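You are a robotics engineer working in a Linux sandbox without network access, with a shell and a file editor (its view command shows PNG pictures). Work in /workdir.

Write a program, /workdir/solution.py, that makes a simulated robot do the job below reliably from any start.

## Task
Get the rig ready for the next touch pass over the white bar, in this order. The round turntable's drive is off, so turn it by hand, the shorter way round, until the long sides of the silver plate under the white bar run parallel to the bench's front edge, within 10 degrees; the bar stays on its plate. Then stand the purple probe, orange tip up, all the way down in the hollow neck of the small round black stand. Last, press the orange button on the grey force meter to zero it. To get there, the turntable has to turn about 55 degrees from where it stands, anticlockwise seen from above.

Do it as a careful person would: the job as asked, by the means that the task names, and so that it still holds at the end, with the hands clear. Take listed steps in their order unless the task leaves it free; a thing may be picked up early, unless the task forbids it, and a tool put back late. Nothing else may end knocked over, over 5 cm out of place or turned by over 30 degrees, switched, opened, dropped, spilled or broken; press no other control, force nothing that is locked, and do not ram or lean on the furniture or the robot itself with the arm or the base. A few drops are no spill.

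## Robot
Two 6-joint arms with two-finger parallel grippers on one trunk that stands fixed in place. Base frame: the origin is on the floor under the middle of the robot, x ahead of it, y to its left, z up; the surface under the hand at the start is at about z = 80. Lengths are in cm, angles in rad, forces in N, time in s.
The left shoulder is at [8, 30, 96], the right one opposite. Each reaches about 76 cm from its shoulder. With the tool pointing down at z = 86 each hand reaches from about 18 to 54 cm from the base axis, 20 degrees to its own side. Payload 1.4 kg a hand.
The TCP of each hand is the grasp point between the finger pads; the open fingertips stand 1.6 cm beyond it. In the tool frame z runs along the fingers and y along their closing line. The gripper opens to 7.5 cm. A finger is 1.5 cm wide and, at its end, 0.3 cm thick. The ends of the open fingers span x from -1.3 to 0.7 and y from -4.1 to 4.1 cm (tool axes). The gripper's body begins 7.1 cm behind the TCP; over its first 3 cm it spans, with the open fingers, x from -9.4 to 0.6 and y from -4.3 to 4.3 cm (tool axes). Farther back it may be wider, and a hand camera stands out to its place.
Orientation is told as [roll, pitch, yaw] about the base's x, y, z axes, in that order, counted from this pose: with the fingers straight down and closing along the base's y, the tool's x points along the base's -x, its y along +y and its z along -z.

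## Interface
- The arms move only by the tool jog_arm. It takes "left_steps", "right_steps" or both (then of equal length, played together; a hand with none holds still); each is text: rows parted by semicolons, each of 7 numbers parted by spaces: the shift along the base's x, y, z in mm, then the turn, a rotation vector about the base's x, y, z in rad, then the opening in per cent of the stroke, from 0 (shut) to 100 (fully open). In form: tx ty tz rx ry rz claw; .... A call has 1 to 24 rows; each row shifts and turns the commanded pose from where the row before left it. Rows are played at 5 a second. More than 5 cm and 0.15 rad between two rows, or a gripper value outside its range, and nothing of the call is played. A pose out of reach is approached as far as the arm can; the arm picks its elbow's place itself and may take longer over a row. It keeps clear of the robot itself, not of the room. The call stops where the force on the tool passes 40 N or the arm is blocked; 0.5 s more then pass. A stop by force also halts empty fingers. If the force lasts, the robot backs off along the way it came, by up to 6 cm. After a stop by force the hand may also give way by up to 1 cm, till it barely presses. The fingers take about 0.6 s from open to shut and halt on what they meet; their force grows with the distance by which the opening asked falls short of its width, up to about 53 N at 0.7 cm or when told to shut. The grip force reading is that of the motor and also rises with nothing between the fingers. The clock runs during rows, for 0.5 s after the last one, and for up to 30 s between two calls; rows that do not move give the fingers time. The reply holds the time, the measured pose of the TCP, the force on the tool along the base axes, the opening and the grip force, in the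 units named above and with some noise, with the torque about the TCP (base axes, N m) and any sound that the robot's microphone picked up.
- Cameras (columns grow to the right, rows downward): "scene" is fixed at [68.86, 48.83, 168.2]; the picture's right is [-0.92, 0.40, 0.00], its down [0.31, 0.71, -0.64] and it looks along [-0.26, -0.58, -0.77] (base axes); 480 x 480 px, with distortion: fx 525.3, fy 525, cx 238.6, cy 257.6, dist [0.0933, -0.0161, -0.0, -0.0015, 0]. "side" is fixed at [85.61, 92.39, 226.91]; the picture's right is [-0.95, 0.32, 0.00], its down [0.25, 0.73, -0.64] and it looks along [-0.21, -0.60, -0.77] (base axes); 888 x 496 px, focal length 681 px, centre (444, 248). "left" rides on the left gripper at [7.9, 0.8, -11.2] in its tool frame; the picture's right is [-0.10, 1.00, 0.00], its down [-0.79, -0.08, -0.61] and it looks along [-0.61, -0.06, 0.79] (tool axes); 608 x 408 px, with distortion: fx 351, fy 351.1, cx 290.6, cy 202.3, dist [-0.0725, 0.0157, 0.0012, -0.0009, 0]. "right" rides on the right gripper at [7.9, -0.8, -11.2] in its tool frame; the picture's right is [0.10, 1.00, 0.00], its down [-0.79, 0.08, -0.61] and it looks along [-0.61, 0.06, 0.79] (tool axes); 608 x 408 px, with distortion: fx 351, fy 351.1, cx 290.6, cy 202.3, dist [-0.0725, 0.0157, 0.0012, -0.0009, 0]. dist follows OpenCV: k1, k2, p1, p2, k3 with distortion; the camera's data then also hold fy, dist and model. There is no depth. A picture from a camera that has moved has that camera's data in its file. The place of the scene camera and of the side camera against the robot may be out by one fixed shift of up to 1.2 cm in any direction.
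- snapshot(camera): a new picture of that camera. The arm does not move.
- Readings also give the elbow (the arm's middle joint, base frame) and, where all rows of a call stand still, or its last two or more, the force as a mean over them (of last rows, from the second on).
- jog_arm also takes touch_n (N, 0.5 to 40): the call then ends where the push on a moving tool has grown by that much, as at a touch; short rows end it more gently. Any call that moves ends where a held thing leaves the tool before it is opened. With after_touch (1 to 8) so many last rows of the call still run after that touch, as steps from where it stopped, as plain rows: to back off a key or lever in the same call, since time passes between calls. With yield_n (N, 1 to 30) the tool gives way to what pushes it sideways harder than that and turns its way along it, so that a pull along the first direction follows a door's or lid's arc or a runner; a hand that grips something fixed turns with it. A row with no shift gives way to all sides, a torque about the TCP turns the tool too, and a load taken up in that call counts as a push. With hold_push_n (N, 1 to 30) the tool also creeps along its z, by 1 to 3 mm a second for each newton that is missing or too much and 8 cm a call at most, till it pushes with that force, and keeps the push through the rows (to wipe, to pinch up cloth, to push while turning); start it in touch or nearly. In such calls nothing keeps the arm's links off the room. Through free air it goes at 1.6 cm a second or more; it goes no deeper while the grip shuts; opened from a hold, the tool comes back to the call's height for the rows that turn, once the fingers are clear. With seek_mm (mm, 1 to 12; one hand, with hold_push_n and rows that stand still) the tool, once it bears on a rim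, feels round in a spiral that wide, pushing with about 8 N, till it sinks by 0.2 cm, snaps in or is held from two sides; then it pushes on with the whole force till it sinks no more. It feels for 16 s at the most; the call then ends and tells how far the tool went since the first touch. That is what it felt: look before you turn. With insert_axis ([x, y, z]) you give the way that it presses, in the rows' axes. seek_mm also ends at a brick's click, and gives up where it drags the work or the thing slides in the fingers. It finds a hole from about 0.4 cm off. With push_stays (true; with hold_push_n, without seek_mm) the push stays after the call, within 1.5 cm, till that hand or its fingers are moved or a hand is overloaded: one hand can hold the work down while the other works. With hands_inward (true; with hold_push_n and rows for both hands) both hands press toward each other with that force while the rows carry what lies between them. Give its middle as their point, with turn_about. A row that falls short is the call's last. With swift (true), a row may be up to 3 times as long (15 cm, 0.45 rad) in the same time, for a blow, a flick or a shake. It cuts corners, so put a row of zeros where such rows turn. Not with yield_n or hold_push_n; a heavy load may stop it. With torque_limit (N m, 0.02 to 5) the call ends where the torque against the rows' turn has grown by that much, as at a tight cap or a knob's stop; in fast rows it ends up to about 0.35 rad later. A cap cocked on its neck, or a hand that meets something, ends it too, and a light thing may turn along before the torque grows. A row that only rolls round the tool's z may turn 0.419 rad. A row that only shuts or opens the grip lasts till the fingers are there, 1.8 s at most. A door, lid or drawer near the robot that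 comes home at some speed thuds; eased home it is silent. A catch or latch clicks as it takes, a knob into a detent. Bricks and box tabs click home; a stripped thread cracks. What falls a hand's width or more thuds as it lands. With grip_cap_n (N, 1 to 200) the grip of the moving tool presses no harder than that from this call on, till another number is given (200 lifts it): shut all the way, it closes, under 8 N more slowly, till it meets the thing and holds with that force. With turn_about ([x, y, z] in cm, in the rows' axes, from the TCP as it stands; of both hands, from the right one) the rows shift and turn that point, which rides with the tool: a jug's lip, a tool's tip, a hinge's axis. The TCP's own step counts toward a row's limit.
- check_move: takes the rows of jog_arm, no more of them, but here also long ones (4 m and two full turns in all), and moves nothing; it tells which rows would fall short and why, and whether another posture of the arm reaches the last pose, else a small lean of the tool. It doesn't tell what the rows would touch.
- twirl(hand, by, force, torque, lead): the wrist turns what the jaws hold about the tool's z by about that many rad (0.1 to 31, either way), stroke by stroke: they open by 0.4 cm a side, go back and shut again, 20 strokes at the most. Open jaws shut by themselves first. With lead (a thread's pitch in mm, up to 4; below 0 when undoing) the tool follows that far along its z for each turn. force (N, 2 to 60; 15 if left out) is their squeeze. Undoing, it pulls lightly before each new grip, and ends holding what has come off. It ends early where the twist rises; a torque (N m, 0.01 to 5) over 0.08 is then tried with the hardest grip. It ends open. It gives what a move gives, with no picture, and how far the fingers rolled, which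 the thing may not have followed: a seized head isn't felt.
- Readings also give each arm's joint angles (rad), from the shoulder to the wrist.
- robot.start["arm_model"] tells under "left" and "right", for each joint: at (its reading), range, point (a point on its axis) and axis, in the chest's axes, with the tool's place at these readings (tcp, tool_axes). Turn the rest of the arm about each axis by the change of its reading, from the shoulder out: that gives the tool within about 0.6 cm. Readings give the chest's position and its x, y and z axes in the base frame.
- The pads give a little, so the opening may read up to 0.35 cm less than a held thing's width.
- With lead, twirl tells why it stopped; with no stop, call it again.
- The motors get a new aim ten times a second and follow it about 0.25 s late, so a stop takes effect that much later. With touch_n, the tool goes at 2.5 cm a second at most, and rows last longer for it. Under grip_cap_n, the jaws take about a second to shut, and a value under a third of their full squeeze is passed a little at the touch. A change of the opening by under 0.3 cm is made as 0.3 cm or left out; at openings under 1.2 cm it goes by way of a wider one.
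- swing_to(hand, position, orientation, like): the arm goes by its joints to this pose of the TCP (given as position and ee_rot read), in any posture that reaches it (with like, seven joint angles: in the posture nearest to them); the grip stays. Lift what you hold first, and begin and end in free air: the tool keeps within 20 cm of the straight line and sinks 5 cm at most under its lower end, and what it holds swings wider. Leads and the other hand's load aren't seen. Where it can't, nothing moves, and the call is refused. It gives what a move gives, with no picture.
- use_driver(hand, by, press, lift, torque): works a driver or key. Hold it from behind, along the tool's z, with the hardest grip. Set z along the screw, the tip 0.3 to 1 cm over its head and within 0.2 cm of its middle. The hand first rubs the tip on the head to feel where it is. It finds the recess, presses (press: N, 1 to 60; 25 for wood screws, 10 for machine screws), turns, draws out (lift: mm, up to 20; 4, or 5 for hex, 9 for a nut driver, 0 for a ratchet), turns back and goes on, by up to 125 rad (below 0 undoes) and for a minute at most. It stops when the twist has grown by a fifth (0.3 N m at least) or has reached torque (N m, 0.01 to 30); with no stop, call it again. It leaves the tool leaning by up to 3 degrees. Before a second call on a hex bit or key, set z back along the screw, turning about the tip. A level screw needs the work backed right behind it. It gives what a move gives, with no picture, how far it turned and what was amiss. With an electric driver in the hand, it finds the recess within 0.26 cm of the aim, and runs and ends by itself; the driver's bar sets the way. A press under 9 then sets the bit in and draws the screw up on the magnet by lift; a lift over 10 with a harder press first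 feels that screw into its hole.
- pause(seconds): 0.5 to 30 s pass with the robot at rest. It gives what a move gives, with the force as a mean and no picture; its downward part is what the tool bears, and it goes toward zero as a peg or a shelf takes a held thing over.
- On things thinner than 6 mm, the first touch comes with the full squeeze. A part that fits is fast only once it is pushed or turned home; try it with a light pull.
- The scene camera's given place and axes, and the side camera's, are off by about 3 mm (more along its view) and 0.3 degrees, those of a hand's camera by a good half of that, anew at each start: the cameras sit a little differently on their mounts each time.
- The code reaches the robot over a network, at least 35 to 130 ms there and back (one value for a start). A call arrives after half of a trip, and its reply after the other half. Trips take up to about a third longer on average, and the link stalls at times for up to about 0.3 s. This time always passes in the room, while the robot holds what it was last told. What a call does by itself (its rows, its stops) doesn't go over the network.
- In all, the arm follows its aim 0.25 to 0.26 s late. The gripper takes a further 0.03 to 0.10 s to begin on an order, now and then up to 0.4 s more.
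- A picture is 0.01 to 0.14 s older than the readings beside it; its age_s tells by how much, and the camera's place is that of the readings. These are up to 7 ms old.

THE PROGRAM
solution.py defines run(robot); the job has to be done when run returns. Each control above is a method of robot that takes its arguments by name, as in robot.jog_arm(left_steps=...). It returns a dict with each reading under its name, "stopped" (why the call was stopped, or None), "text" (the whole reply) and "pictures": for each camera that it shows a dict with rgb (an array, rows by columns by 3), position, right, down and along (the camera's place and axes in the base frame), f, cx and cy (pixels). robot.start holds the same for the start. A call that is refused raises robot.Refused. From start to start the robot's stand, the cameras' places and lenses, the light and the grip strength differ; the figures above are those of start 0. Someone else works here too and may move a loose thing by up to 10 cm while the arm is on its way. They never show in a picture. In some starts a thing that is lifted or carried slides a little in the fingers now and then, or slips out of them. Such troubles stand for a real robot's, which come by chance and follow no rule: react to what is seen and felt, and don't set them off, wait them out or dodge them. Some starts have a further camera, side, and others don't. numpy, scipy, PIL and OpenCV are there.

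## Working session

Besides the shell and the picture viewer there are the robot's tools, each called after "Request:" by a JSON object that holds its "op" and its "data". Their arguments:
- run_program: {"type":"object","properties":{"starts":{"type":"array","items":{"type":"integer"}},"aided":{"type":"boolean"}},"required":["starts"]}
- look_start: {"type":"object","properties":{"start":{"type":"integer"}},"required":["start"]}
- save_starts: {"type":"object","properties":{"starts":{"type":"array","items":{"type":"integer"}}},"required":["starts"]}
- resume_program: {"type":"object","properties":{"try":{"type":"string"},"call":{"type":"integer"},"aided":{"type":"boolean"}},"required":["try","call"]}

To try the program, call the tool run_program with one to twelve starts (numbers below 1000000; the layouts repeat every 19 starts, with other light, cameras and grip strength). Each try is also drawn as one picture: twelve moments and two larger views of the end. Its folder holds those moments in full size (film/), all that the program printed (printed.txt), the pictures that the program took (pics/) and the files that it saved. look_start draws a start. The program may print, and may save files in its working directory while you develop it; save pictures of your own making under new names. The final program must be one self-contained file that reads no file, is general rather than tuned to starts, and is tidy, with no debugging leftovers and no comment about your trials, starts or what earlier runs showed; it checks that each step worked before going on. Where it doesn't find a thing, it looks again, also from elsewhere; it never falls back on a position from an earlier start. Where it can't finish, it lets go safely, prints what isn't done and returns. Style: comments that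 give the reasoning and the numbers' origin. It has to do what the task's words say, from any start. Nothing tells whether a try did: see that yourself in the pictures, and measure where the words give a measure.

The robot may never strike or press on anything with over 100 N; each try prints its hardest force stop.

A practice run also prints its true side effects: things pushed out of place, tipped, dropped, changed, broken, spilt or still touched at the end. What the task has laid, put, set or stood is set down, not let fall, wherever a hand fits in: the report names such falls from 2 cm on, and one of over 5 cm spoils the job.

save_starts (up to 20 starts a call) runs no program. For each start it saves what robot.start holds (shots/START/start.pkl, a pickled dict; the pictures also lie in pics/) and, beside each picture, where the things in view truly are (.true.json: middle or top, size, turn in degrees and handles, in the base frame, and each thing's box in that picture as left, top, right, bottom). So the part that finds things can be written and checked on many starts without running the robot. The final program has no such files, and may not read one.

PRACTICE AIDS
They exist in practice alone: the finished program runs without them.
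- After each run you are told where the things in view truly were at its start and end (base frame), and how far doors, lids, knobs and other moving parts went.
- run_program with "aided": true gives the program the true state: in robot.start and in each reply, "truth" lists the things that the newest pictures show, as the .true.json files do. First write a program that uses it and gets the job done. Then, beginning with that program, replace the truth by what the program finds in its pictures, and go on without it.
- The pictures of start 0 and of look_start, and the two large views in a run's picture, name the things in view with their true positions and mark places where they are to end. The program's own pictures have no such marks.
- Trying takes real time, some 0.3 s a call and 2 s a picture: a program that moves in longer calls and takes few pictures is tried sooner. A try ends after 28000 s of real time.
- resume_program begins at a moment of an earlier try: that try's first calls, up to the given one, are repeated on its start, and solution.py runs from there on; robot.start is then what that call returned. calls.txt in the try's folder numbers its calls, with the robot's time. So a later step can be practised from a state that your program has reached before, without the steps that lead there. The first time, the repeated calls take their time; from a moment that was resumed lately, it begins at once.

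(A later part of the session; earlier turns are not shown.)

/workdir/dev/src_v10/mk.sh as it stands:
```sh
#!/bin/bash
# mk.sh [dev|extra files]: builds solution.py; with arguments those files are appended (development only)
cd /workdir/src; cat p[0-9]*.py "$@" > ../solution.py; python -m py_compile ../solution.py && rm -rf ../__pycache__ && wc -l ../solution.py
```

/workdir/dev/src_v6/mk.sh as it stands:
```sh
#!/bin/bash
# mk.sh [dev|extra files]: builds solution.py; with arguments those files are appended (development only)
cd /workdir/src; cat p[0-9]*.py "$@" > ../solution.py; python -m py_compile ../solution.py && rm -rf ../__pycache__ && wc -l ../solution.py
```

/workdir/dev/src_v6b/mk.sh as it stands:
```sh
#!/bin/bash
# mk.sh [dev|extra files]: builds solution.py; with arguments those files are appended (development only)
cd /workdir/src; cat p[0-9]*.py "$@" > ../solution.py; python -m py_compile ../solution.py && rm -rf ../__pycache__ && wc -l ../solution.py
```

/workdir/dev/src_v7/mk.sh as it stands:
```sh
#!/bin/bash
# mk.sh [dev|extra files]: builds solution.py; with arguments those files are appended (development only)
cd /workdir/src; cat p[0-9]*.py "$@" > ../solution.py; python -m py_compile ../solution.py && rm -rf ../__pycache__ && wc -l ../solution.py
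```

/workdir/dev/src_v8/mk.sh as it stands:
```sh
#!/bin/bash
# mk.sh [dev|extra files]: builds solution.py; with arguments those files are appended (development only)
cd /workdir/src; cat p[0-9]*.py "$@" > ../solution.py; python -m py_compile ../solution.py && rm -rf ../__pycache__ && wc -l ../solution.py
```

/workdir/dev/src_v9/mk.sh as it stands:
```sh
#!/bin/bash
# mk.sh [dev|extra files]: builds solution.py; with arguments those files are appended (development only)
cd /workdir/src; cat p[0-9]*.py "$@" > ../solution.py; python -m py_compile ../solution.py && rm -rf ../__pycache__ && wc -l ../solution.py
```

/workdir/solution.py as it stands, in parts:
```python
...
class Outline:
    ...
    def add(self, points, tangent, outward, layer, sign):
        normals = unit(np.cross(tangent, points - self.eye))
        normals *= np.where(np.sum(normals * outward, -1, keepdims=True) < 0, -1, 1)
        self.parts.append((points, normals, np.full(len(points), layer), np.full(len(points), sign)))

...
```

```bash
cd /workdir && src/mk.sh && awk 'length>120{print FILENAME": "FNR": "length}' solution.py; python - <<'E'
import ast,re
s=open('/workdir/solution.py').read()
t=ast.parse(s)
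defs=set();uses=set()
for n in ast.walk(t):
    if isinstance(n,(ast.FunctionDef,ast.ClassDef)): defs.add(n.name)
    if isinstance(n,ast.Name):
        (defs if isinstance(n.ctx,ast.Store) else uses).add(n.id)
    if isinstance(n,ast.Attribute):
        (defs if isinstance(n.ctx,ast.Store) else uses).add(n.attr)
    if isinstance(n,ast.arg): defs.add(n.arg)
    if isinstance(n,(ast.Import,ast.ImportFrom)):
        for a in n.names: defs.add(a.asname or a.name)
print("unused:",sorted(defs-uses))
# per function unused locals
for f in ast.walk(t):
    if isinstance(f,ast.FunctionDef):
        st={n.id for n in ast.walk(f) if isinstance(n,ast.Name) and isinstance(n.ctx,ast.Store)}|{a.arg for a in f.args.args}
        ld={n.id for n in ast.walk(f) if isinstance(n,ast.Name) and isinstance(n.ctx,ast.Load)}
        u=st-ld-{'_','self'}
        if u: print(f.name,u)
print(re.findall(r'(?i).*\b(?:trial|try \d|start \d|debug|truth|open\(|earlier run).*',s))
E
tail -5 solution.py; grep -n "print(" solution.py
```

```text
1552 ../solution.py
unused: ['_', '__init__', 'run']
[]
            print(f"Not done: {', '.join(name for name, _ in STEPS[index:])} ({reason}).")
            break
    else:
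        print("Done: plate parallel to the front edge, probe in its stand, meter zeroed.")
    draw_back(room)
1529:            print(f"The {arm.name} hand could not be drawn back ({reason}).")
1548:            print(f"Not done: {', '.join(name for name, _ in STEPS[index:])} ({reason}).")
1551:        print("Done: plate parallel to the front edge, probe in its stand, meter zeroed.")
```

Request:
{"op": "run_program", "data": {"starts": [4000,4001,4002,4003,4004,4005,4006,4007,4008,4009,4010,4011]}}

```text
start 4000: the program ran to its end; ended at 143 s after 108 calls; force stops 0; side effects: none; picture: runs/057_start4000/film.png
truly, at the start (base frame, cm): turntable middle [80.2, 4.7, 90.9], turned to 35.0 degrees (shut 0.0, open 90.0); touch probe middle [43.6, 15.0, 80.8], turned -90.0 degrees; probe stand well top [50.0, -5.0, 80.8], turned -90.0 degrees; tare button middle [67.5, -26.3, 85.2], slid to -0.0 (shut 0.0, open 0.4); rubber tip middle [37.1, 15.0, 80.8], turned -90.0 degrees; log button middle [63.7, -28.5, 85.2], slid to -0.0 (shut 0.0, open 0.4); plus jog button middle [64.2, 32.3, 85.6], slid to -0.0 (shut 0.0, open 0.4); minus jog button middle [64.2, 36.3, 85.6], slid to -0.0 (shut 0.0, open 0.4); sweep button middle [64.2, 40.7, 85.6], slid to -0.0 (shut 0.0, open 0.4); unit dial middle [66.3, -35.3, 85.7], turned to -40.0 degrees (shut -40.0, open 40.0); clear button middle [67.5, -30.7, 85.2], slid to -0.0 (shut 0.0, open 0.4); meter switch middle [66.3, -21.7, 85.7], turned to 60.0 degrees (shut 0.0, open 60.0); probe stand middle [50.0, -5.0, 82.7], turned -90.0 degrees; home button middle [64.2, 44.7, 85.6], slid to -0.0 (shut 0.0, open 0.4); stop knob middle [69.3, 29.9, 87.9], slid to 0.0 (shut 0.0, open 0.8); 20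 g test weight middle [64.0, -46.3, 81.9], turned -90.0 degrees
truly, at the end (base frame, cm): turntable middle [80.4, 5.0, 90.9], turned to 92.3 degrees (shut 0.0, open 90.0); touch probe middle [49.9, -5.2, 87.2], turned -12.0 degrees; probe stand well top [50.0, -5.0, 80.8], turned -90.0 degrees; tare button middle [67.5, -26.3, 85.2], slid to -0.0 (shut 0.0, open 0.4); home button middle [64.2, 44.7, 85.6], slid to -0.0 (shut 0.0, open 0.4); sweep button middle [64.2, 40.7, 85.6], slid to -0.0 (shut 0.0, open 0.4); go button middle [64.2, 48.7, 85.6], slid to -0.0 (shut 0.0, open 0.4); minus jog button middle [64.2, 36.3, 85.6], slid to -0.0 (shut 0.0, open 0.4); plus jog button middle [64.2, 32.3, 85.6], slid to -0.0 (shut 0.0, open 0.4); 20 g test weight middle [64.0, -46.3, 81.9], turned -90.0 degrees; 50 g test weight middle [64.0, -49.1, 82.2], turned -90.0 degrees; 100 g test weight middle [64.0, -52.5, 82.6], turned -90.0 degrees; unit dial middle [66.3, -35.3, 85.7], turned to -40.0 degrees (shut -40.0, open 40.0); log button middle [63.7, -28.5, 85.2], slid to -0.0 (shut 0.0, open 0.4); weight block middle [64.0, -51.9, 80.8], turned -90.0 degrees; 200 g test weight middle [64.0, -56.5, 83.1], turned -90.0 degrees
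truly, parts that move: turntable turns from 0 (shut) to 90 (open) degrees: 35 at the start, 34.3 to 92.3 on the way, 92.3 at the end; tare button slides from 0 (shut) to 4 (open) mm: -0 at the start, -0 to 4 on the way, -0 at the end; log button slides from 0 (shut) to 4 (open) mm: -0 at the start, -0 to -0 on the way, -0 at the end; plus jog button slides from 0 (shut) to 4 (open) mm: -0 at the start, -0 to -0 on the way, -0 at the end; minus jog button slides from 0 (shut) to 4 (open) mm: -0 at the start, -0 to -0 on the way, -0 at the end; sweep button slides from 0 (shut) to 4 (open) mm: -0 at the start, -0 to -0 on the way, -0 at the end; unit dial turns from -40 (shut) to 40 (open) degrees: -40 at the start, -40 to -40 on the way, -40 at the end; clear button slides from 0 (shut) to 4 (open) mm: -0 at the start, -0 to -0 on the way, -0 at the end
Done: plate parallel to the front edge, probe in its stand, meter zeroed.

start 4001: the program ran to its end; ended at 209 s after 159 calls; force stops 0; side effects: none; picture: runs/057_start4001/film.png
truly, at the start (base frame, cm): turntable middle [75.2, 4.7, 90.9], turned to 35.0 degrees (shut 0.0, open 90.0); touch probe middle [38.6, 15.0, 80.8], turned -90.0 degrees; probe stand well top [45.0, -5.0, 80.8], turned -90.0 degrees; tare button middle [62.5, -26.3, 85.2], slid to -0.0 (shut 0.0, open 0.4); rubber tip middle [32.1, 15.0, 80.8], turned -90.0 degrees; log button middle [58.7, -28.5, 85.2], slid to -0.0 (shut 0.0, open 0.4); plus jog button middle [59.2, 32.3, 85.6], slid to -0.0 (shut 0.0, open 0.4); minus jog button middle [59.2, 36.3, 85.6], slid to -0.0 (shut 0.0, open 0.4); unit dial middle [61.3, -35.3, 85.7], turned to -40.0 degrees (shut -40.0, open 40.0); sweep button middle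 [59.2, 40.7, 85.6], slid to -0.0 (shut 0.0, open 0.4); clear button middle [62.5, -30.7, 85.2], slid to -0.0 (shut 0.0, open 0.4); meter switch middle [61.3, -21.7, 85.7], turned to 60.0 degrees (shut 0.0, open 60.0); stop knob middle [64.3, 29.9, 87.9], slid to 0.0 (shut 0.0, open 0.8); home button middle [59.2, 44.7, 85.6], slid to -0.0 (shut 0.0, open 0.4); 20 g test weight middle [59.0, -46.3, 81.9], turned -90.0 degrees; probe stand middle [45.0, -5.0, 82.7], turned -90.0 degrees
truly, at the end (base frame, cm): turntable middle [75.4, 5.0, 90.9], turned to 90.6 degrees (shut 0.0, open 90.0); touch probe middle [44.9, -4.9, 87.2], turned 150.0 degrees; probe stand well top [45.0, -5.0, 80.8], turned -90.0 degrees; tare button middle [62.5, -26.3, 85.2], slid to -0.0 (shut 0.0, open 0.4); home button middle [59.2, 44.7, 85.6], slid to -0.0 (shut 0.0, open 0.4); sweep button middle [59.2, 40.7, 85.6], slid to -0.0 (shut 0.0, open 0.4); go button middle [59.2, 48.7, 85.6], slid to -0.0 (shut 0.0, open 0.4); minus jog button middle [59.2, 36.3, 85.6], slid to -0.0 (shut 0.0, open 0.4); 20 g test weight middle [59.0, -46.3, 81.9], turned -90.0 degrees; plus jog button middle [59.2, 32.3, 85.6], slid to -0.0 (shut 0.0, open 0.4); 50 g test weight middle [59.0, -49.1, 82.2], turned -90.0 degrees; unit dial middle [61.3, -35.3, 85.7], turned to -40.0 degrees (shut -40.0, open 40.0); 100 g test weight middle [59.0, -52.5, 82.6], turned -90.0 degrees; log button middle [58.7, -28.5, 85.2], slid to -0.0 (shut 0.0, open 0.4); weight block middle [59.0, -51.9, 80.8], turned -90.0 degrees; 200 g test weight middle [59.0, -56.5, 83.1], turned -90.0 degrees
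truly, parts that move: turntable turns from 0 (shut) to 90 (open) degrees: 35 at the start, 31 to 94.6 on the way, 90.6 at the end; tare button slides from 0 (shut) to 4 (open) mm: -0 at the start, -0 to 4 on the way, -0 at the end; log button slides from 0 (shut) to 4 (open) mm: -0 at the start, -0 to -0 on the way, -0 at the end; plus jog button slides from 0 (shut) to 4 (open) mm: -0 at the start, -0 to -0 on the way, -0 at the end; minus jog button slides from 0 (shut) to 4 (open) mm: -0 at the start, -0 to -0 on the way, -0 at the end; unit dial turns from -40 (shut) to 40 (open) degrees: -40 at the start, -40 to -40 on the way, -40 at the end; sweep button slides from 0 (shut) to 4 (open) mm: -0 at the start, -0 to -0 on the way, -0 at the end; clear button slides from 0 (shut) to 4 (open) mm: -0 at the start, -0 to -0 on the way, -0 at the end
Done: plate parallel to the front edge, probe in its stand, meter zeroed.

start 4002: the program ran to its end; ended at 161 s after 114 calls; force stops 0; side effects: none; picture: runs/057_start4002/film.png
truly, at the start (base frame, cm): turntable middle [80.2, 4.7, 90.9], turned to 35.0 degrees (shut 0.0, open 90.0); touch probe middle [43.6, 15.0, 80.8], turned -90.0 degrees; probe stand well top [50.0, -5.0, 80.8], turned -90.0 degrees; tare button middle [67.5, -26.3, 85.2], slid to -0.0 (shut 0.0, open 0.4); rubber tip middle [37.1, 15.0, 80.8], turned -90.0 degrees; log button middle [63.7, -28.5, 85.2], slid to -0.0 (shut 0.0, open 0.4); plus jog button middle [64.2, 32.3, 85.6], slid to -0.0 (shut 0.0, open 0.4); minus jog button middle [64.2, 36.3, 85.6], slid to -0.0 (shut 0.0, open 0.4); sweep button middle [64.2, 40.7, 85.6], slid to -0.0 (shut 0.0, open 0.4); unit dial middle [66.3, -35.3, 85.7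], turned to -40.0 degrees (shut -40.0, open 40.0); probe stand middle [50.0, -5.0, 82.7], turned -90.0 degrees; meter switch middle [66.3, -21.7, 85.7], turned to 60.0 degrees (shut 0.0, open 60.0); clear button middle [67.5, -30.7, 85.2], slid to -0.0 (shut 0.0, open 0.4); home button middle [64.2, 44.7, 85.6], slid to -0.0 (shut 0.0, open 0.4); stop knob middle [69.3, 29.9, 87.9], slid to 0.0 (shut 0.0, open 0.8); 20 g test weight middle [64.0, -46.3, 81.9], turned -90.0 degrees
truly, at the end (base frame, cm): turntable middle [80.4, 5.0, 90.9], turned to 88.9 degrees (shut 0.0, open 90.0); touch probe middle [50.0, -4.8, 87.2], turned 164.0 degrees; probe stand well top [50.0, -5.0, 80.8], turned -90.0 degrees; tare button middle [67.5, -26.3, 85.2], slid to -0.0 (shut 0.0, open 0.4); home button middle [64.2, 44.7, 85.6], slid to -0.0 (shut 0.0, open 0.4); sweep button middle [64.2, 40.7, 85.6], slid to -0.0 (shut 0.0, open 0.4); go button middle [64.2, 48.7, 85.6], slid to -0.0 (shut 0.0, open 0.4); minus jog button middle [64.2, 36.3, 85.6], slid to -0.0 (shut 0.0, open 0.4); 20 g test weight middle [64.0, -46.3, 81.9], turned -90.0 degrees; 50 g test weight middle [64.0, -49.1, 82.2], turned -90.0 degrees; plus jog button middle [64.2, 32.3, 85.6], slid to -0.0 (shut 0.0, open 0.4); 100 g test weight middle [64.0, -52.5, 82.6], turned -90.0 degrees; unit dial middle [66.3, -35.3, 85.7], turned to -40.0 degrees (shut -40.0, open 40.0); log button middle [63.7, -28.5, 85.2], slid to -0.0 (shut 0.0, open 0.4); weight block middle [64.0, -51.9, 80.8], turned -90.0 degrees; 200 g test weight middle [64.0, -56.5, 83.1], turned -90.0 degrees
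truly, parts that move: turntable turns from 0 (shut) to 90 (open) degrees: 35 at the start, 34.8 to 89 on the way, 88.9 at the end; tare button slides from 0 (shut) to 4 (open) mm: -0 at the start, -0 to 4 on the way, -0 at the end; log button slides from 0 (shut) to 4 (open) mm: -0 at the start, -0 to -0 on the way, -0 at the end; plus jog button slides from 0 (shut) to 4 (open) mm: -0 at the start, -0 to -0 on the way, -0 at the end; minus jog button slides from 0 (shut) to 4 (open) mm: -0 at the start, -0 to -0 on the way, -0 at the end; sweep button slides from 0 (shut) to 4 (open) mm: -0 at the start, -0 to -0 on the way, -0 at the end; unit dial turns from -40 (shut) to 40 (open) degrees: -40 at the start, -40 to -40 on the way, -40 at the end; meter switch turns from 0 (shut) to 60 (open) degrees: 60 at the start, 60 to 60 on the way, 60 at the end
Done: plate parallel to the front edge, probe in its stand, meter zeroed.

start 4003: the program ran to its end; ended at 145 s after 109 calls; force stops 0; side effects: none; picture: runs/057_start4003/film.png
truly, at the start (base frame, cm): turntable middle [75.2, 4.7, 90.9], turned to 35.0 degrees (shut 0.0, open 90.0); touch probe middle [38.6, 15.0, 80.8], turned -90.0 degrees; probe stand well top [45.0, -5.0, 80.8], turned -90.0 degrees; tare button middle [62.5, -26.3, 85.2], slid to -0.0 (shut 0.0, open 0.4); rubber tip middle [32.1, 15.0, 80.8], turned -90.0 degrees; log button middle [58.7, -28.5, 85.2], slid to -0.0 (shut 0.0, open 0.4); plus jog button middle [59.2, 32.3, 85.6], slid to -0.0 (shut 0.0, open 0.4); minus jog button middle [59.2, 36.3, 85.6], slid to -0.0 (shut 0.0, open 0.4); sweep button middle [59.2, 40.7, 85.6], slid to -0.0 (shut 0.0, open 0.4); unit dial middle [61.3, -35.3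, 85.7], turned to -40.0 degrees (shut -40.0, open 40.0); clear button middle [62.5, -30.7, 85.2], slid to -0.0 (shut 0.0, open 0.4); meter switch middle [61.3, -21.7, 85.7], turned to 60.0 degrees (shut 0.0, open 60.0); home button middle [59.2, 44.7, 85.6], slid to -0.0 (shut 0.0, open 0.4); stop knob middle [64.3, 29.9, 87.9], slid to 0.0 (shut 0.0, open 0.8); 20 g test weight middle [59.0, -46.3, 81.9], turned -90.0 degrees; probe stand middle [45.0, -5.0, 82.7], turned -90.0 degrees
truly, at the end (base frame, cm): turntable middle [75.4, 5.0, 90.9], turned to 93.0 degrees (shut 0.0, open 90.0); touch probe middle [45.0, -4.9, 87.2], turned -171.0 degrees; probe stand well top [45.0, -5.0, 80.8], turned -90.0 degrees; tare button middle [62.5, -26.3, 85.2], slid to -0.0 (shut 0.0, open 0.4); home button middle [59.2, 44.7, 85.6], slid to -0.0 (shut 0.0, open 0.4); sweep button middle [59.2, 40.7, 85.6], slid to -0.0 (shut 0.0, open 0.4); go button middle [59.2, 48.7, 85.6], slid to -0.0 (shut 0.0, open 0.4); minus jog button middle [59.2, 36.3, 85.6], slid to -0.0 (shut 0.0, open 0.4); 20 g test weight middle [59.0, -46.3, 81.9], turned -90.0 degrees; 50 g test weight middle [59.0, -49.1, 82.2], turned -90.0 degrees; unit dial middle [61.3, -35.3, 85.7], turned to -40.0 degrees (shut -40.0, open 40.0); 100 g test weight middle [59.0, -52.5, 82.6], turned -90.0 degrees; log button middle [58.7, -28.5, 85.2], slid to -0.0 (shut 0.0, open 0.4); weight block middle [59.0, -51.9, 80.8], turned -90.0 degrees; 200 g test weight middle [59.0, -56.5, 83.1], turned -90.0 degrees; speed dial middle [63.9, 42.3, 86.1], turned to 40.0 degrees (shut -40.0, open 40.0)
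truly, parts that move: turntable turns from 0 (shut) to 90 (open) degrees: 35 at the start, 31.5 to 93 on the way, 93 at the end; tare button slides from 0 (shut) to 4 (open) mm: -0 at the start, -0 to 4 on the way, -0 at the end; log button slides from 0 (shut) to 4 (open) mm: -0 at the start, -0 to -0 on the way, -0 at the end; plus jog button slides from 0 (shut) to 4 (open) mm: -0 at the start, -0 to -0 on the way, -0 at the end; minus jog button slides from 0 (shut) to 4 (open) mm: -0 at the start, -0 to -0 on the way, -0 at the end; sweep button slides from 0 (shut) to 4 (open) mm: -0 at the start, -0 to -0 on the way, -0 at the end; unit dial turns from -40 (shut) to 40 (open) degrees: -40 at the start, -40 to -40 on the way, -40 at the end; clear button slides from 0 (shut) to 4 (open) mm: -0 at the start, -0 to -0 on the way, -0 at the end
Done: plate parallel to the front edge, probe in its stand, meter zeroed.

start 4004: the program ran to its end; ended at 143 s after 105 calls; force stops 0; side effects: none; picture: runs/057_start4004/film.png
truly, at the start (base frame, cm): turntable middle [75.2, 4.7, 90.9], turned to 35.0 degrees (shut 0.0, open 90.0); touch probe middle [38.6, 15.0, 80.8], turned -90.0 degrees; probe stand well top [45.0, -5.0, 80.8], turned -90.0 degrees; tare button middle [62.5, -26.3, 85.2], slid to -0.0 (shut 0.0, open 0.4); log button middle [58.7, -28.5, 85.2], slid to -0.0 (shut 0.0, open 0.4); rubber tip middle [32.1, 15.0, 80.8], turned -90.0 degrees; plus jog button middle [59.2, 32.3, 85.6], slid to -0.0 (shut 0.0, open 0.4); minus jog button middle [59.2, 36.3, 85.6], slid to -0.0 (shut 0.0, open 0.4); unit dial middle [61.3, -35.3, 85.7], turned to -40.0 degrees (shut -40.0, open 40.0); sweep button middle [59.2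, 40.7, 85.6], slid to -0.0 (shut 0.0, open 0.4); clear button middle [62.5, -30.7, 85.2], slid to -0.0 (shut 0.0, open 0.4); meter switch middle [61.3, -21.7, 85.7], turned to 60.0 degrees (shut 0.0, open 60.0); home button middle [59.2, 44.7, 85.6], slid to -0.0 (shut 0.0, open 0.4); stop knob middle [64.3, 29.9, 87.9], slid to 0.0 (shut 0.0, open 0.8); 20 g test weight middle [59.0, -46.3, 81.9], turned -90.0 degrees; go button middle [59.2, 48.7, 85.6], slid to -0.0 (shut 0.0, open 0.4)
truly, at the end (base frame, cm): turntable middle [75.4, 5.0, 90.9], turned to 91.8 degrees (shut 0.0, open 90.0); touch probe middle [45.1, -5.1, 87.2], turned -176.0 degrees; probe stand well top [45.0, -5.1, 80.8], turned -90.0 degrees; tare button middle [62.5, -26.3, 85.2], slid to -0.0 (shut 0.0, open 0.4); home button middle [59.2, 44.7, 85.6], slid to -0.0 (shut 0.0, open 0.4); sweep button middle [59.2, 40.7, 85.6], slid to -0.0 (shut 0.0, open 0.4); go button middle [59.2, 48.7, 85.6], slid to -0.0 (shut 0.0, open 0.4); minus jog button middle [59.2, 36.3, 85.6], slid to -0.0 (shut 0.0, open 0.4); 20 g test weight middle [59.0, -46.3, 81.9], turned -90.0 degrees; 50 g test weight middle [59.0, -49.1, 82.2], turned -90.0 degrees; plus jog button middle [59.2, 32.3, 85.6], slid to -0.0 (shut 0.0, open 0.4); unit dial middle [61.3, -35.3, 85.7], turned to -40.0 degrees (shut -40.0, open 40.0); 100 g test weight middle [59.0, -52.5, 82.6], turned -90.0 degrees; log button middle [58.7, -28.5, 85.2], slid to -0.0 (shut 0.0, open 0.4); weight block middle [59.0, -51.9, 80.8], turned -90.0 degrees; 200 g test weight middle [59.0, -56.5, 83.1], turned -90.0 degrees
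truly, parts that move: turntable turns from 0 (shut) to 90 (open) degrees: 35 at the start, 32.5 to 91.8 on the way, 91.8 at the end; tare button slides from 0 (shut) to 4 (open) mm: -0 at the start, -0 to 4 on the way, -0 at the end; log button slides from 0 (shut) to 4 (open) mm: -0 at the start, -0 to -0 on the way, -0 at the end; plus jog button slides from 0 (shut) to 4 (open) mm: -0 at the start, -0 to -0 on the way, -0 at the end; minus jog button slides from 0 (shut) to 4 (open) mm: -0 at the start, -0 to -0 on the way, -0 at the end; unit dial turns from -40 (shut) to 40 (open) degrees: -40 at the start, -40 to -40 on the way, -40 at the end; sweep button slides from 0 (shut) to 4 (open) mm: -0 at the start, -0 to -0 on the way, -0 at the end; clear button slides from 0 (shut) to 4 (open) mm: -0 at the start, -0 to -0 on the way, -0 at the end
Done: plate parallel to the front edge, probe in its stand, meter zeroed.

start 4005: the program ran to its end; ended at 181 s after 137 calls; force stops 0; side effects: none; picture: runs/057_start4005/film.png
truly, at the start (base frame, cm): turntable middle [75.2, 4.7, 90.9], turned to 35.0 degrees (shut 0.0, open 90.0); touch probe middle [38.6, 15.0, 80.8], turned -90.0 degrees; probe stand well top [45.0, -5.0, 80.8], turned -90.0 degrees; tare button middle [62.5, -26.3, 85.2], slid to -0.0 (shut 0.0, open 0.4); rubber tip middle [32.1, 15.0, 80.8], turned -90.0 degrees; log button middle [58.7, -28.5, 85.2], slid to -0.0 (shut 0.0, open 0.4); plus jog button middle [59.2, 32.3, 85.6], slid to -0.0 (shut 0.0, open 0.4); minus jog button middle [59.2, 36.3, 85.6], slid to -0.0 (shut 0.0, open 0.4); unit dial middle [61.3, -35.3, 85.7], turned to -40.0 degrees (shut -40.0, open 40.0); sweep button middle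 [59.2, 40.7, 85.6], slid to -0.0 (shut 0.0, open 0.4); clear button middle [62.5, -30.7, 85.2], slid to -0.0 (shut 0.0, open 0.4); meter switch middle [61.3, -21.7, 85.7], turned to 60.0 degrees (shut 0.0, open 60.0); stop knob middle [64.3, 29.9, 87.9], slid to 0.0 (shut 0.0, open 0.8); 20 g test weight middle [59.0, -46.3, 81.9], turned -90.0 degrees; probe stand middle [45.0, -5.0, 82.7], turned -90.0 degrees; go button middle [59.2, 48.7, 85.6], slid to -0.0 (shut 0.0, open 0.4)
truly, at the end (base frame, cm): turntable middle [75.4, 5.0, 90.9], turned to 89.7 degrees (shut 0.0, open 90.0); touch probe middle [45.2, -5.8, 87.2], turned 48.0 degrees; probe stand well top [45.1, -5.7, 80.8], turned -88.0 degrees; tare button middle [62.5, -26.3, 85.2], slid to -0.0 (shut 0.0, open 0.4); sweep button middle [59.2, 40.7, 85.6], slid to -0.0 (shut 0.0, open 0.4); minus jog button middle [59.2, 36.3, 85.6], slid to -0.0 (shut 0.0, open 0.4); 20 g test weight middle [59.0, -46.3, 81.9], turned -90.0 degrees; 50 g test weight middle [59.0, -49.1, 82.2], turned -90.0 degrees; plus jog button middle [59.2, 32.3, 85.6], slid to -0.0 (shut 0.0, open 0.4); unit dial middle [61.3, -35.3, 85.7], turned to -40.0 degrees (shut -40.0, open 40.0); 100 g test weight middle [59.0, -52.5, 82.6], turned -90.0 degrees; log button middle [58.7, -28.5, 85.2], slid to -0.0 (shut 0.0, open 0.4); weight block middle [59.0, -51.9, 80.8], turned -90.0 degrees; 200 g test weight middle [59.0, -56.5, 83.1], turned -90.0 degrees; clear button middle [62.5, -30.7, 85.2], slid to -0.0 (shut 0.0, open 0.4); stop knob middle [64.3, 29.9, 87.9], slid to 0.0 (shut 0.0, open 0.8)
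truly, parts that move: turntable turns from 0 (shut) to 90 (open) degrees: 35 at the start, 32.1 to 94.2 on the way, 89.7 at the end; tare button slides from 0 (shut) to 4 (open) mm: -0 at the start, -0 to 4 on the way, -0 at the end; log button slides from 0 (shut) to 4 (open) mm: -0 at the start, -0 to -0 on the way, -0 at the end; plus jog button slides from 0 (shut) to 4 (open) mm: -0 at the start, -0 to -0 on the way, -0 at the end; minus jog button slides from 0 (shut) to 4 (open) mm: -0 at the start, -0 to -0 on the way, -0 at the end; unit dial turns from -40 (shut) to 40 (open) degrees: -40 at the start, -40 to -40 on the way, -40 at the end; sweep button slides from 0 (shut) to 4 (open) mm: -0 at the start, -0 to -0 on the way, -0 at the end; clear button slides from 0 (shut) to 4 (open) mm: -0 at the start, -0 to -0 on the way, -0 at the end
Done: plate parallel to the front edge, probe in its stand, meter zeroed.

start 4006: the program ran to its end; ended at 171 s after 126 calls; force stops 0; side effects: none; picture: runs/057_start4006/film.png
truly, at the start (base frame, cm): turntable middle [75.2, 4.7, 90.9], turned to 35.0 degrees (shut 0.0, open 90.0); touch probe middle [38.6, 15.0, 80.8], turned -90.0 degrees; probe stand well top [45.0, -5.0, 80.8], turned -90.0 degrees; tare button middle [62.5, -26.3, 85.2], slid to -0.0 (shut 0.0, open 0.4); rubber tip middle [32.1, 15.0, 80.8], turned -90.0 degrees; log button middle [58.7, -28.5, 85.2], slid to -0.0 (shut 0.0, open 0.4); plus jog button middle [59.2, 32.3, 85.6], slid to -0.0 (shut 0.0, open 0.4); minus jog button middle [59.2, 36.3, 85.6], slid to -0.0 (shut 0.0, open 0.4); unit dial middle [61.3, -35.3, 85.7], turned to -40.0 degrees (shut -40.0, open 40.0); sweep button middle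 [59.2, 40.7, 85.6], slid to -0.0 (shut 0.0, open 0.4); clear button middle [62.5, -30.7, 85.2], slid to -0.0 (shut 0.0, open 0.4); meter switch middle [61.3, -21.7, 85.7], turned to 60.0 degrees (shut 0.0, open 60.0); stop knob middle [64.3, 29.9, 87.9], slid to 0.0 (shut 0.0, open 0.8); 20 g test weight middle [59.0, -46.3, 81.9], turned -90.0 degrees; probe stand middle [45.0, -5.0, 82.7], turned -90.0 degrees; go button middle [59.2, 48.7, 85.6], slid to -0.0 (shut 0.0, open 0.4)
truly, at the end (base frame, cm): turntable middle [75.4, 5.0, 90.9], turned to 91.4 degrees (shut 0.0, open 90.0); touch probe middle [45.0, -4.4, 87.2], turned -171.0 degrees; probe stand well top [45.1, -4.6, 80.8], turned -88.0 degrees; tare button middle [62.5, -26.3, 85.2], slid to -0.0 (shut 0.0, open 0.4); sweep button middle [59.2, 40.7, 85.6], slid to -0.0 (shut 0.0, open 0.4); minus jog button middle [59.2, 36.3, 85.6], slid to -0.0 (shut 0.0, open 0.4); 20 g test weight middle [59.0, -46.3, 81.9], turned -90.0 degrees; 50 g test weight middle [59.0, -49.1, 82.2], turned -90.0 degrees; plus jog button middle [59.2, 32.3, 85.6], slid to -0.0 (shut 0.0, open 0.4); unit dial middle [61.3, -35.3, 85.7], turned to -40.0 degrees (shut -40.0, open 40.0); 100 g test weight middle [59.0, -52.5, 82.6], turned -90.0 degrees; log button middle [58.7, -28.5, 85.2], slid to -0.0 (shut 0.0, open 0.4); weight block middle [59.0, -51.9, 80.8], turned -90.0 degrees; 200 g test weight middle [59.0, -56.5, 83.1], turned -90.0 degrees; speed dial middle [63.9, 42.3, 86.1], turned to 40.0 degrees (shut -40.0, open 40.0); clear button middle [62.5, -30.7, 85.2], slid to -0.0 (shut 0.0, open 0.4)
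truly, parts that move: turntable turns from 0 (shut) to 90 (open) degrees: 35 at the start, 31.8 to 91.4 on the way, 91.4 at the end; tare button slides from 0 (shut) to 4 (open) mm: -0 at the start, -0 to 4 on the way, -0 at the end; log button slides from 0 (shut) to 4 (open) mm: -0 at the start, -0 to -0 on the way, -0 at the end; plus jog button slides from 0 (shut) to 4 (open) mm: -0 at the start, -0 to -0 on the way, -0 at the end; minus jog button slides from 0 (shut) to 4 (open) mm: -0 at the start, -0 to -0 on the way, -0 at the end; unit dial turns from -40 (shut) to 40 (open) degrees: -40 at the start, -40 to -40 on the way, -40 at the end; sweep button slides from 0 (shut) to 4 (open) mm: -0 at the start, -0 to -0 on the way, -0 at the end; clear button slides from 0 (shut) to 4 (open) mm: -0 at the start, -0 to -0 on the way, -0 at the end
Done: plate parallel to the front edge, probe in its stand, meter zeroed.

start 4007: the program ran to its end; ended at 151 s after 111 calls; force stops 0; side effects: none; picture: runs/057_start4007/film.png
truly, at the start (base frame, cm): turntable middle [75.2, 4.7, 90.9], turned to 35.0 degrees (shut 0.0, open 90.0); touch probe middle [38.6, 15.0, 80.8], turned -90.0 degrees; probe stand well top [45.0, -5.0, 80.8], turned -90.0 degrees; tare button middle [62.5, -26.3, 85.2], slid to -0.0 (shut 0.0, open 0.4); rubber tip middle [32.1, 15.0, 80.8], turned -90.0 degrees; log button middle [58.7, -28.5, 85.2], slid to -0.0 (shut 0.0, open 0.4); plus jog button middle [59.2, 32.3, 85.6], slid to -0.0 (shut 0.0, open 0.4); minus jog button middle [59.2, 36.3, 85.6], slid to -0.0 (shut 0.0, open 0.4); unit dial middle [61.3, -35.3, 85.7], turned to -40.0 degrees (shut -40.0, open 40.0); sweep button middle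 [59.2, 40.7, 85.6], slid to -0.0 (shut 0.0, open 0.4); clear button middle [62.5, -30.7, 85.2], slid to -0.0 (shut 0.0, open 0.4); meter switch middle [61.3, -21.7, 85.7], turned to 60.0 degrees (shut 0.0, open 60.0); stop knob middle [64.3, 29.9, 87.9], slid to 0.0 (shut 0.0, open 0.8); home button middle [59.2, 44.7, 85.6], slid to -0.0 (shut 0.0, open 0.4); probe stand middle [45.0, -5.0, 82.7], turned -90.0 degrees; go button middle [59.2, 48.7, 85.6], slid to -0.0 (shut 0.0, open 0.4)
truly, at the end (base frame, cm): turntable middle [75.4, 5.0, 90.9], turned to 92.7 degrees (shut 0.0, open 90.0); touch probe middle [45.8, -5.0, 87.2], turned 98.0 degrees; probe stand well top [45.6, -5.1, 80.8], turned -89.0 degrees; tare button middle [62.5, -26.3, 85.2], slid to -0.0 (shut 0.0, open 0.4); sweep button middle [59.2, 40.7, 85.6], slid to -0.0 (shut 0.0, open 0.4); home button middle [59.2, 44.7, 85.6], slid to -0.0 (shut 0.0, open 0.4); go button middle [59.2, 48.7, 85.6], slid to -0.0 (shut 0.0, open 0.4); minus jog button middle [59.2, 36.3, 85.6], slid to -0.0 (shut 0.0, open 0.4); 20 g test weight middle [59.0, -46.3, 81.9], turned -90.0 degrees; 50 g test weight middle [59.0, -49.1, 82.2], turned -90.0 degrees; plus jog button middle [59.2, 32.3, 85.6], slid to -0.0 (shut 0.0, open 0.4); unit dial middle [61.3, -35.3, 85.7], turned to -40.0 degrees (shut -40.0, open 40.0); 100 g test weight middle [59.0, -52.5, 82.6], turned -90.0 degrees; log button middle [58.7, -28.5, 85.2], slid to -0.0 (shut 0.0, open 0.4); weight block middle [59.0, -51.9, 80.8], turned -90.0 degrees; 200 g test weight middle [59.0, -56.5, 83.1], turned -90.0 degrees
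truly, parts that move: turntable turns from 0 (shut) to 90 (open) degrees: 35 at the start, 31.5 to 92.7 on the way, 92.7 at the end; tare button slides from 0 (shut) to 4 (open) mm: -0 at the start, -0 to 4 on the way, -0 at the end; log button slides from 0 (shut) to 4 (open) mm: -0 at the start, -0 to -0 on the way, -0 at the end; plus jog button slides from 0 (shut) to 4 (open) mm: -0 at the start, -0 to -0 on the way, -0 at the end; minus jog button slides from 0 (shut) to 4 (open) mm: -0 at the start, -0 to -0 on the way, -0 at the end; unit dial turns from -40 (shut) to 40 (open) degrees: -40 at the start, -40 to -40 on the way, -40 at the end; sweep button slides from 0 (shut) to 4 (open) mm: -0 at the start, -0 to -0 on the way, -0 at the end; clear button slides from 0 (shut) to 4 (open) mm: -0 at the start, -0 to -0 on the way, -0 at the end
Done: plate parallel to the front edge, probe in its stand, meter zeroed.

start 4008: the program ran to its end; ended at 143 s after 108 calls; force stops 0; side effects: none; picture: runs/057_start4008/film.png
truly, at the start (base frame, cm): turntable middle [75.2, 4.7, 90.9], turned to 35.0 degrees (shut 0.0, open 90.0); touch probe middle [38.6, 15.0, 80.8], turned -90.0 degrees; probe stand well top [45.0, -5.0, 80.8], turned -90.0 degrees; tare button middle [62.5, -26.3, 85.2], slid to -0.0 (shut 0.0, open 0.4); rubber tip middle [32.1, 15.0, 80.8], turned -90.0 degrees; log button middle [58.7, -28.5, 85.2], slid to -0.0 (shut 0.0, open 0.4); plus jog button middle [59.2, 32.3, 85.6], slid to -0.0 (shut 0.0, open 0.4); minus jog button middle [59.2, 36.3, 85.6], slid to -0.0 (shut 0.0, open 0.4); unit dial middle [61.3, -35.3, 85.7], turned to -40.0 degrees (shut -40.0, open 40.0); sweep button middle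 [59.2, 40.7, 85.6], slid to -0.0 (shut 0.0, open 0.4); clear button middle [62.5, -30.7, 85.2], slid to -0.0 (shut 0.0, open 0.4); meter switch middle [61.3, -21.7, 85.7], turned to 60.0 degrees (shut 0.0, open 60.0); home button middle [59.2, 44.7, 85.6], slid to -0.0 (shut 0.0, open 0.4); stop knob middle [64.3, 29.9, 87.9], slid to 0.0 (shut 0.0, open 0.8); 20 g test weight middle [59.0, -46.3, 81.9], turned -90.0 degrees; probe stand middle [45.0, -5.0, 82.7], turned -90.0 degrees
truly, at the end (base frame, cm): turntable middle [75.4, 5.0, 90.9], turned to 93.5 degrees (shut 0.0, open 90.0); touch probe middle [45.0, -4.9, 87.2], turned -165.0 degrees; probe stand well top [45.0, -5.0, 80.8], turned -90.0 degrees; tare button middle [62.5, -26.3, 85.2], slid to -0.0 (shut 0.0, open 0.4); home button middle [59.2, 44.7, 85.6], slid to -0.0 (shut 0.0, open 0.4); sweep button middle [59.2, 40.7, 85.6], slid to -0.0 (shut 0.0, open 0.4); minus jog button middle [59.2, 36.3, 85.6], slid to -0.0 (shut 0.0, open 0.4); 20 g test weight middle [59.0, -46.3, 81.9], turned -90.0 degrees; 50 g test weight middle [59.0, -49.1, 82.2], turned -90.0 degrees; plus jog button middle [59.2, 32.3, 85.6], slid to -0.0 (shut 0.0, open 0.4); unit dial middle [61.3, -35.3, 85.7], turned to -40.0 degrees (shut -40.0, open 40.0); 100 g test weight middle [59.0, -52.5, 82.6], turned -90.0 degrees; log button middle [58.7, -28.5, 85.2], slid to -0.0 (shut 0.0, open 0.4); weight block middle [59.0, -51.9, 80.8], turned -90.0 degrees; 200 g test weight middle [59.0, -56.5, 83.1], turned -90.0 degrees; clear button middle [62.5, -30.7, 85.2], slid to -0.0 (shut 0.0, open 0.4)
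truly, parts that move: turntable turns from 0 (shut) to 90 (open) degrees: 35 at the start, 31.1 to 93.6 on the way, 93.5 at the end; tare button slides from 0 (shut) to 4 (open) mm: -0 at the start, -0 to 4 on the way, -0 at the end; log button slides from 0 (shut) to 4 (open) mm: -0 at the start, -0 to -0 on the way, -0 at the end; plus jog button slides from 0 (shut) to 4 (open) mm: -0 at the start, -0 to -0 on the way, -0 at the end; minus jog button slides from 0 (shut) to 4 (open) mm: -0 at the start, -0 to -0 on the way, -0 at the end; unit dial turns from -40 (shut) to 40 (open) degrees: -40 at the start, -40 to -40 on the way, -40 at the end; sweep button slides from 0 (shut) to 4 (open) mm: -0 at the start, -0 to -0 on the way, -0 at the end; clear button slides from 0 (shut) to 4 (open) mm: -0 at the start, -0 to -0 on the way, -0 at the end
Done: plate parallel to the front edge, probe in its stand, meter zeroed.

start 4009: the program ran to its end; ended at 141 s after 108 calls; force stops 0; side effects: none; picture: runs/057_start4009/film.png
truly, at the start (base frame, cm): turntable middle [80.2, -0.3, 90.9], turned to 35.0 degrees (shut 0.0, open 90.0); touch probe middle [43.6, 10.0, 80.8], turned -90.0 degrees; probe stand well top [50.0, -10.0, 80.8], turned -90.0 degrees; tare button middle [67.5, -31.3, 85.2], slid to -0.0 (shut 0.0, open 0.4); rubber tip middle [37.1, 10.0, 80.8], turned -90.0 degrees; probe stand middle [50.0, -10.0, 82.7], turned -90.0 degrees; minus jog button middle [64.2, 31.3, 85.6], slid to -0.0 (shut 0.0, open 0.4); log button middle [63.7, -33.5, 85.2], slid to -0.0 (shut 0.0, open 0.4); plus jog button middle [64.2, 27.3, 85.6], slid to -0.0 (shut 0.0, open 0.4); sweep button middle [64.2, 35.7, 85.6], slid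 to -0.0 (shut 0.0, open 0.4); home button middle [64.2, 39.7, 85.6], slid to -0.0 (shut 0.0, open 0.4); meter switch middle [66.3, -26.7, 85.7], turned to 60.0 degrees (shut 0.0, open 60.0); go button middle [64.2, 43.7, 85.6], slid to -0.0 (shut 0.0, open 0.4); clear button middle [67.5, -35.7, 85.2], slid to -0.0 (shut 0.0, open 0.4); unit dial middle [66.3, -40.3, 85.7], turned to -40.0 degrees (shut -40.0, open 40.0); stop knob middle [69.3, 24.9, 87.9], slid to 0.0 (shut 0.0, open 0.8)
truly, at the end (base frame, cm): turntable middle [80.4, 0.0, 90.9], turned to 90.5 degrees (shut 0.0, open 90.0); touch probe middle [50.0, -9.7, 87.2], turned 180.0 degrees; probe stand well top [50.0, -9.9, 80.8], turned -90.0 degrees; tare button middle [67.5, -31.3, 85.2], slid to -0.0 (shut 0.0, open 0.4); go button middle [64.2, 43.7, 85.6], slid to -0.0 (shut 0.0, open 0.4); home button middle [64.2, 39.7, 85.6], slid to -0.0 (shut 0.0, open 0.4); sweep button middle [64.2, 35.7, 85.6], slid to -0.0 (shut 0.0, open 0.4); log button middle [63.7, -33.5, 85.2], slid to -0.0 (shut 0.0, open 0.4); minus jog button middle [64.2, 31.3, 85.6], slid to -0.0 (shut 0.0, open 0.4); unit dial middle [66.3, -40.3, 85.7], turned to -40.0 degrees (shut -40.0, open 40.0); 20 g test weight middle [64.0, -51.3, 81.9], turned -90.0 degrees; plus jog button middle [64.2, 27.3, 85.6], slid to -0.0 (shut 0.0, open 0.4); 50 g test weight middle [64.0, -54.1, 82.2], turned -90.0 degrees; drive switch middle [68.9, 43.3, 86.1], turned to 0.0 degrees (shut 0.0, open 60.0); clear button middle [67.5, -35.7, 85.2], slid to -0.0 (shut 0.0, open 0.4); speed dial middle [68.9, 37.3, 86.1], turned to 40.0 degrees (shut -40.0, open 40.0)
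truly, parts that move: turntable turns from 0 (shut) to 90 (open) degrees: 35 at the start, 34.6 to 90.6 on the way, 90.5 at the end; tare button slides from 0 (shut) to 4 (open) mm: -0 at the start, -0 to 4 on the way, -0 at the end; minus jog button slides from 0 (shut) to 4 (open) mm: -0 at the start, -0 to -0 on the way, -0 at the end; log button slides from 0 (shut) to 4 (open) mm: -0 at the start, -0 to -0 on the way, -0 at the end; plus jog button slides from 0 (shut) to 4 (open) mm: -0 at the start, -0 to -0 on the way, -0 at the end; sweep button slides from 0 (shut) to 4 (open) mm: -0 at the start, -0 to -0 on the way, -0 at the end; home button slides from 0 (shut) to 4 (open) mm: -0 at the start, -0 to -0 on the way, -0 at the end; meter switch turns from 0 (shut) to 60 (open) degrees: 60 at the start, 60 to 60 on the way, 60 at the end
Done: plate parallel to the front edge, probe in its stand, meter zeroed.

start 4010: the program ran to its end; ended at 134 s after 108 calls; force stops 0; side effects: none; picture: runs/057_start4010/film.png
truly, at the start (base frame, cm): turntable middle [75.2, 9.7, 90.9], turned to 35.0 degrees (shut 0.0, open 90.0); touch probe middle [38.6, 20.0, 80.8], turned -90.0 degrees; probe stand well top [45.0, 0.0, 80.8], turned -90.0 degrees; tare button middle [62.5, -21.3, 85.2], slid to -0.0 (shut 0.0, open 0.4); rubber tip middle [32.1, 20.0, 80.8], turned -90.0 degrees; log button middle [58.7, -23.5, 85.2], slid to -0.0 (shut 0.0, open 0.4); plus jog button middle [59.2, 37.3, 85.6], slid to -0.0 (shut 0.0, open 0.4); unit dial middle [61.3, -30.3, 85.7], turned to -40.0 degrees (shut -40.0, open 40.0); minus jog button middle [59.2, 41.3, 85.6], slid to -0.0 (shut 0.0, open 0.4); 20 g test weight middle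 [59.0, -41.3, 81.9], turned -90.0 degrees; clear button middle [62.5, -25.7, 85.2], slid to -0.0 (shut 0.0, open 0.4); 50 g test weight middle [59.0, -44.1, 82.2], turned -90.0 degrees; sweep button middle [59.2, 45.7, 85.6], slid to -0.0 (shut 0.0, open 0.4); stop knob middle [64.3, 34.9, 87.9], slid to 0.0 (shut 0.0, open 0.8); meter switch middle [61.3, -16.7, 85.7], turned to 60.0 degrees (shut 0.0, open 60.0); weight block middle [59.0, -46.9, 80.8], turned -90.0 degrees
truly, at the end (base frame, cm): turntable middle [75.4, 10.0, 90.9], turned to 93.7 degrees (shut 0.0, open 90.0); touch probe middle [44.9, -0.1, 87.2], turned -14.0 degrees; probe stand well top [45.0, 0.0, 80.8], turned -90.0 degrees; tare button middle [62.5, -21.3, 85.2], slid to -0.0 (shut 0.0, open 0.4); minus jog button middle [59.2, 41.3, 85.6], slid to -0.0 (shut 0.0, open 0.4); sweep button middle [59.2, 45.7, 85.6], slid to -0.0 (shut 0.0, open 0.4); plus jog button middle [59.2, 37.3, 85.6], slid to -0.0 (shut 0.0, open 0.4); home button middle [59.2, 49.7, 85.6], slid to -0.0 (shut 0.0, open 0.4); 50 g test weight middle [59.0, -44.1, 82.2], turned -90.0 degrees; 20 g test weight middle [59.0, -41.3, 81.9], turned -90.0 degrees; 100 g test weight middle [59.0, -47.5, 82.6], turned -90.0 degrees; go button middle [59.2, 53.7, 85.6], slid to -0.0 (shut 0.0, open 0.4); 200 g test weight middle [59.0, -51.5, 83.1], turned -90.0 degrees; weight block middle [59.0, -46.9, 80.8], turned -90.0 degrees; unit dial middle [61.3, -30.3, 85.7], turned to -40.0 degrees (shut -40.0, open 40.0); speed dial middle [63.9, 47.3, 86.1], turned to 40.0 degrees (shut -40.0, open 40.0)
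truly, parts that move: turntable turns from 0 (shut) to 90 (open) degrees: 35 at the start, 31.9 to 93.7 on the way, 93.7 at the end; tare button slides from 0 (shut) to 4 (open) mm: -0 at the start, -0 to 4 on the way, -0 at the end; log button slides from 0 (shut) to 4 (open) mm: -0 at the start, -0 to -0 on the way, -0 at the end; plus jog button slides from 0 (shut) to 4 (open) mm: -0 at the start, -0 to -0 on the way, -0 at the end; unit dial turns from -40 (shut) to 40 (open) degrees: -40 at the start, -40 to -40 on the way, -40 at the end; minus jog button slides from 0 (shut) to 4 (open) mm: -0 at the start, -0 to -0 on the way, -0 at the end; clear button slides from 0 (shut) to 4 (open) mm: -0 at the start, -0 to -0 on the way, -0 at the end; sweep button slides from 0 (shut) to 4 (open) mm: -0 at the start, -0 to -0 on the way, -0 at the end
Done: plate parallel to the front edge, probe in its stand, meter zeroed.

start 4011: the program ran to its end; ended at 186 s after 144 calls; force stops 0; side effects: none; picture: runs/057_start4011/film.png
truly, at the start (base frame, cm): turntable middle [80.2, 4.7, 90.9], turned to 35.0 degrees (shut 0.0, open 90.0); touch probe middle [43.6, 15.0, 80.8], turned -90.0 degrees; probe stand well top [50.0, -5.0, 80.8], turned -90.0 degrees; tare button middle [67.5, -26.3, 85.2], slid to -0.0 (shut 0.0, open 0.4); rubber tip middle [37.1, 15.0, 80.8], turned -90.0 degrees; log button middle [63.7, -28.5, 85.2], slid to -0.0 (shut 0.0, open 0.4); plus jog button middle [64.2, 32.3, 85.6], slid to -0.0 (shut 0.0, open 0.4); minus jog button middle [64.2, 36.3, 85.6], slid to -0.0 (shut 0.0, open 0.4); sweep button middle [64.2, 40.7, 85.6], slid to -0.0 (shut 0.0, open 0.4); unit dial middle [66.3, -35.3,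 85.7], turned to -40.0 degrees (shut -40.0, open 40.0); clear button middle [67.5, -30.7, 85.2], slid to -0.0 (shut 0.0, open 0.4); meter switch middle [66.3, -21.7, 85.7], turned to 60.0 degrees (shut 0.0, open 60.0); probe stand middle [50.0, -5.0, 82.7], turned -90.0 degrees; home button middle [64.2, 44.7, 85.6], slid to -0.0 (shut 0.0, open 0.4); stop knob middle [69.3, 29.9, 87.9], slid to 0.0 (shut 0.0, open 0.8); 20 g test weight middle [64.0, -46.3, 81.9], turned -90.0 degrees
truly, at the end (base frame, cm): turntable middle [80.4, 5.0, 90.9], turned to 89.2 degrees (shut 0.0, open 90.0); touch probe middle [50.1, -4.6, 87.2], turned 178.0 degrees; probe stand well top [50.1, -4.8, 80.8], turned -90.0 degrees; tare button middle [67.5, -26.3, 85.2], slid to -0.0 (shut 0.0, open 0.4); home button middle [64.2, 44.7, 85.6], slid to -0.0 (shut 0.0, open 0.4); sweep button middle [64.2, 40.7, 85.6], slid to -0.0 (shut 0.0, open 0.4); go button middle [64.2, 48.7, 85.6], slid to -0.0 (shut 0.0, open 0.4); minus jog button middle [64.2, 36.3, 85.6], slid to -0.0 (shut 0.0, open 0.4); 20 g test weight middle [64.0, -46.3, 81.9], turned -90.0 degrees; 50 g test weight middle [64.0, -49.1, 82.2], turned -90.0 degrees; plus jog button middle [64.2, 32.3, 85.6], slid to -0.0 (shut 0.0, open 0.4); 100 g test weight middle [64.0, -52.5, 82.6], turned -90.0 degrees; unit dial middle [66.3, -35.3, 85.7], turned to -40.0 degrees (shut -40.0, open 40.0); log button middle [63.7, -28.5, 85.2], slid to -0.0 (shut 0.0, open 0.4); weight block middle [64.0, -51.9, 80.8], turned -90.0 degrees; 200 g test weight middle [64.0, -56.5, 83.1], turned -90.0 degrees
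truly, parts that move: turntable turns from 0 (shut) to 90 (open) degrees: 35 at the start, 33.6 to 89.2 on the way, 89.2 at the end; tare button slides from 0 (shut) to 4 (open) mm: -0 at the start, -0 to 4 on the way, -0 at the end; log button slides from 0 (shut) to 4 (open) mm: -0 at the start, -0 to -0 on the way, -0 at the end; plus jog button slides from 0 (shut) to 4 (open) mm: -0 at the start, -0 to -0 on the way, -0 at the end; minus jog button slides from 0 (shut) to 4 (open) mm: -0 at the start, -0 to -0 on the way, -0 at the end; sweep button slides from 0 (shut) to 4 (open) mm: -0 at the start, -0 to -0 on the way, -0 at the end; unit dial turns from -40 (shut) to 40 (open) degrees: -40 at the start, -40 to -40 on the way, -40 at the end; clear button slides from 0 (shut) to 4 (open) mm: -0 at the start, -0 to -0 on the way, -0 at the end
Done: plate parallel to the front edge, probe in its stand, meter zeroed.
```

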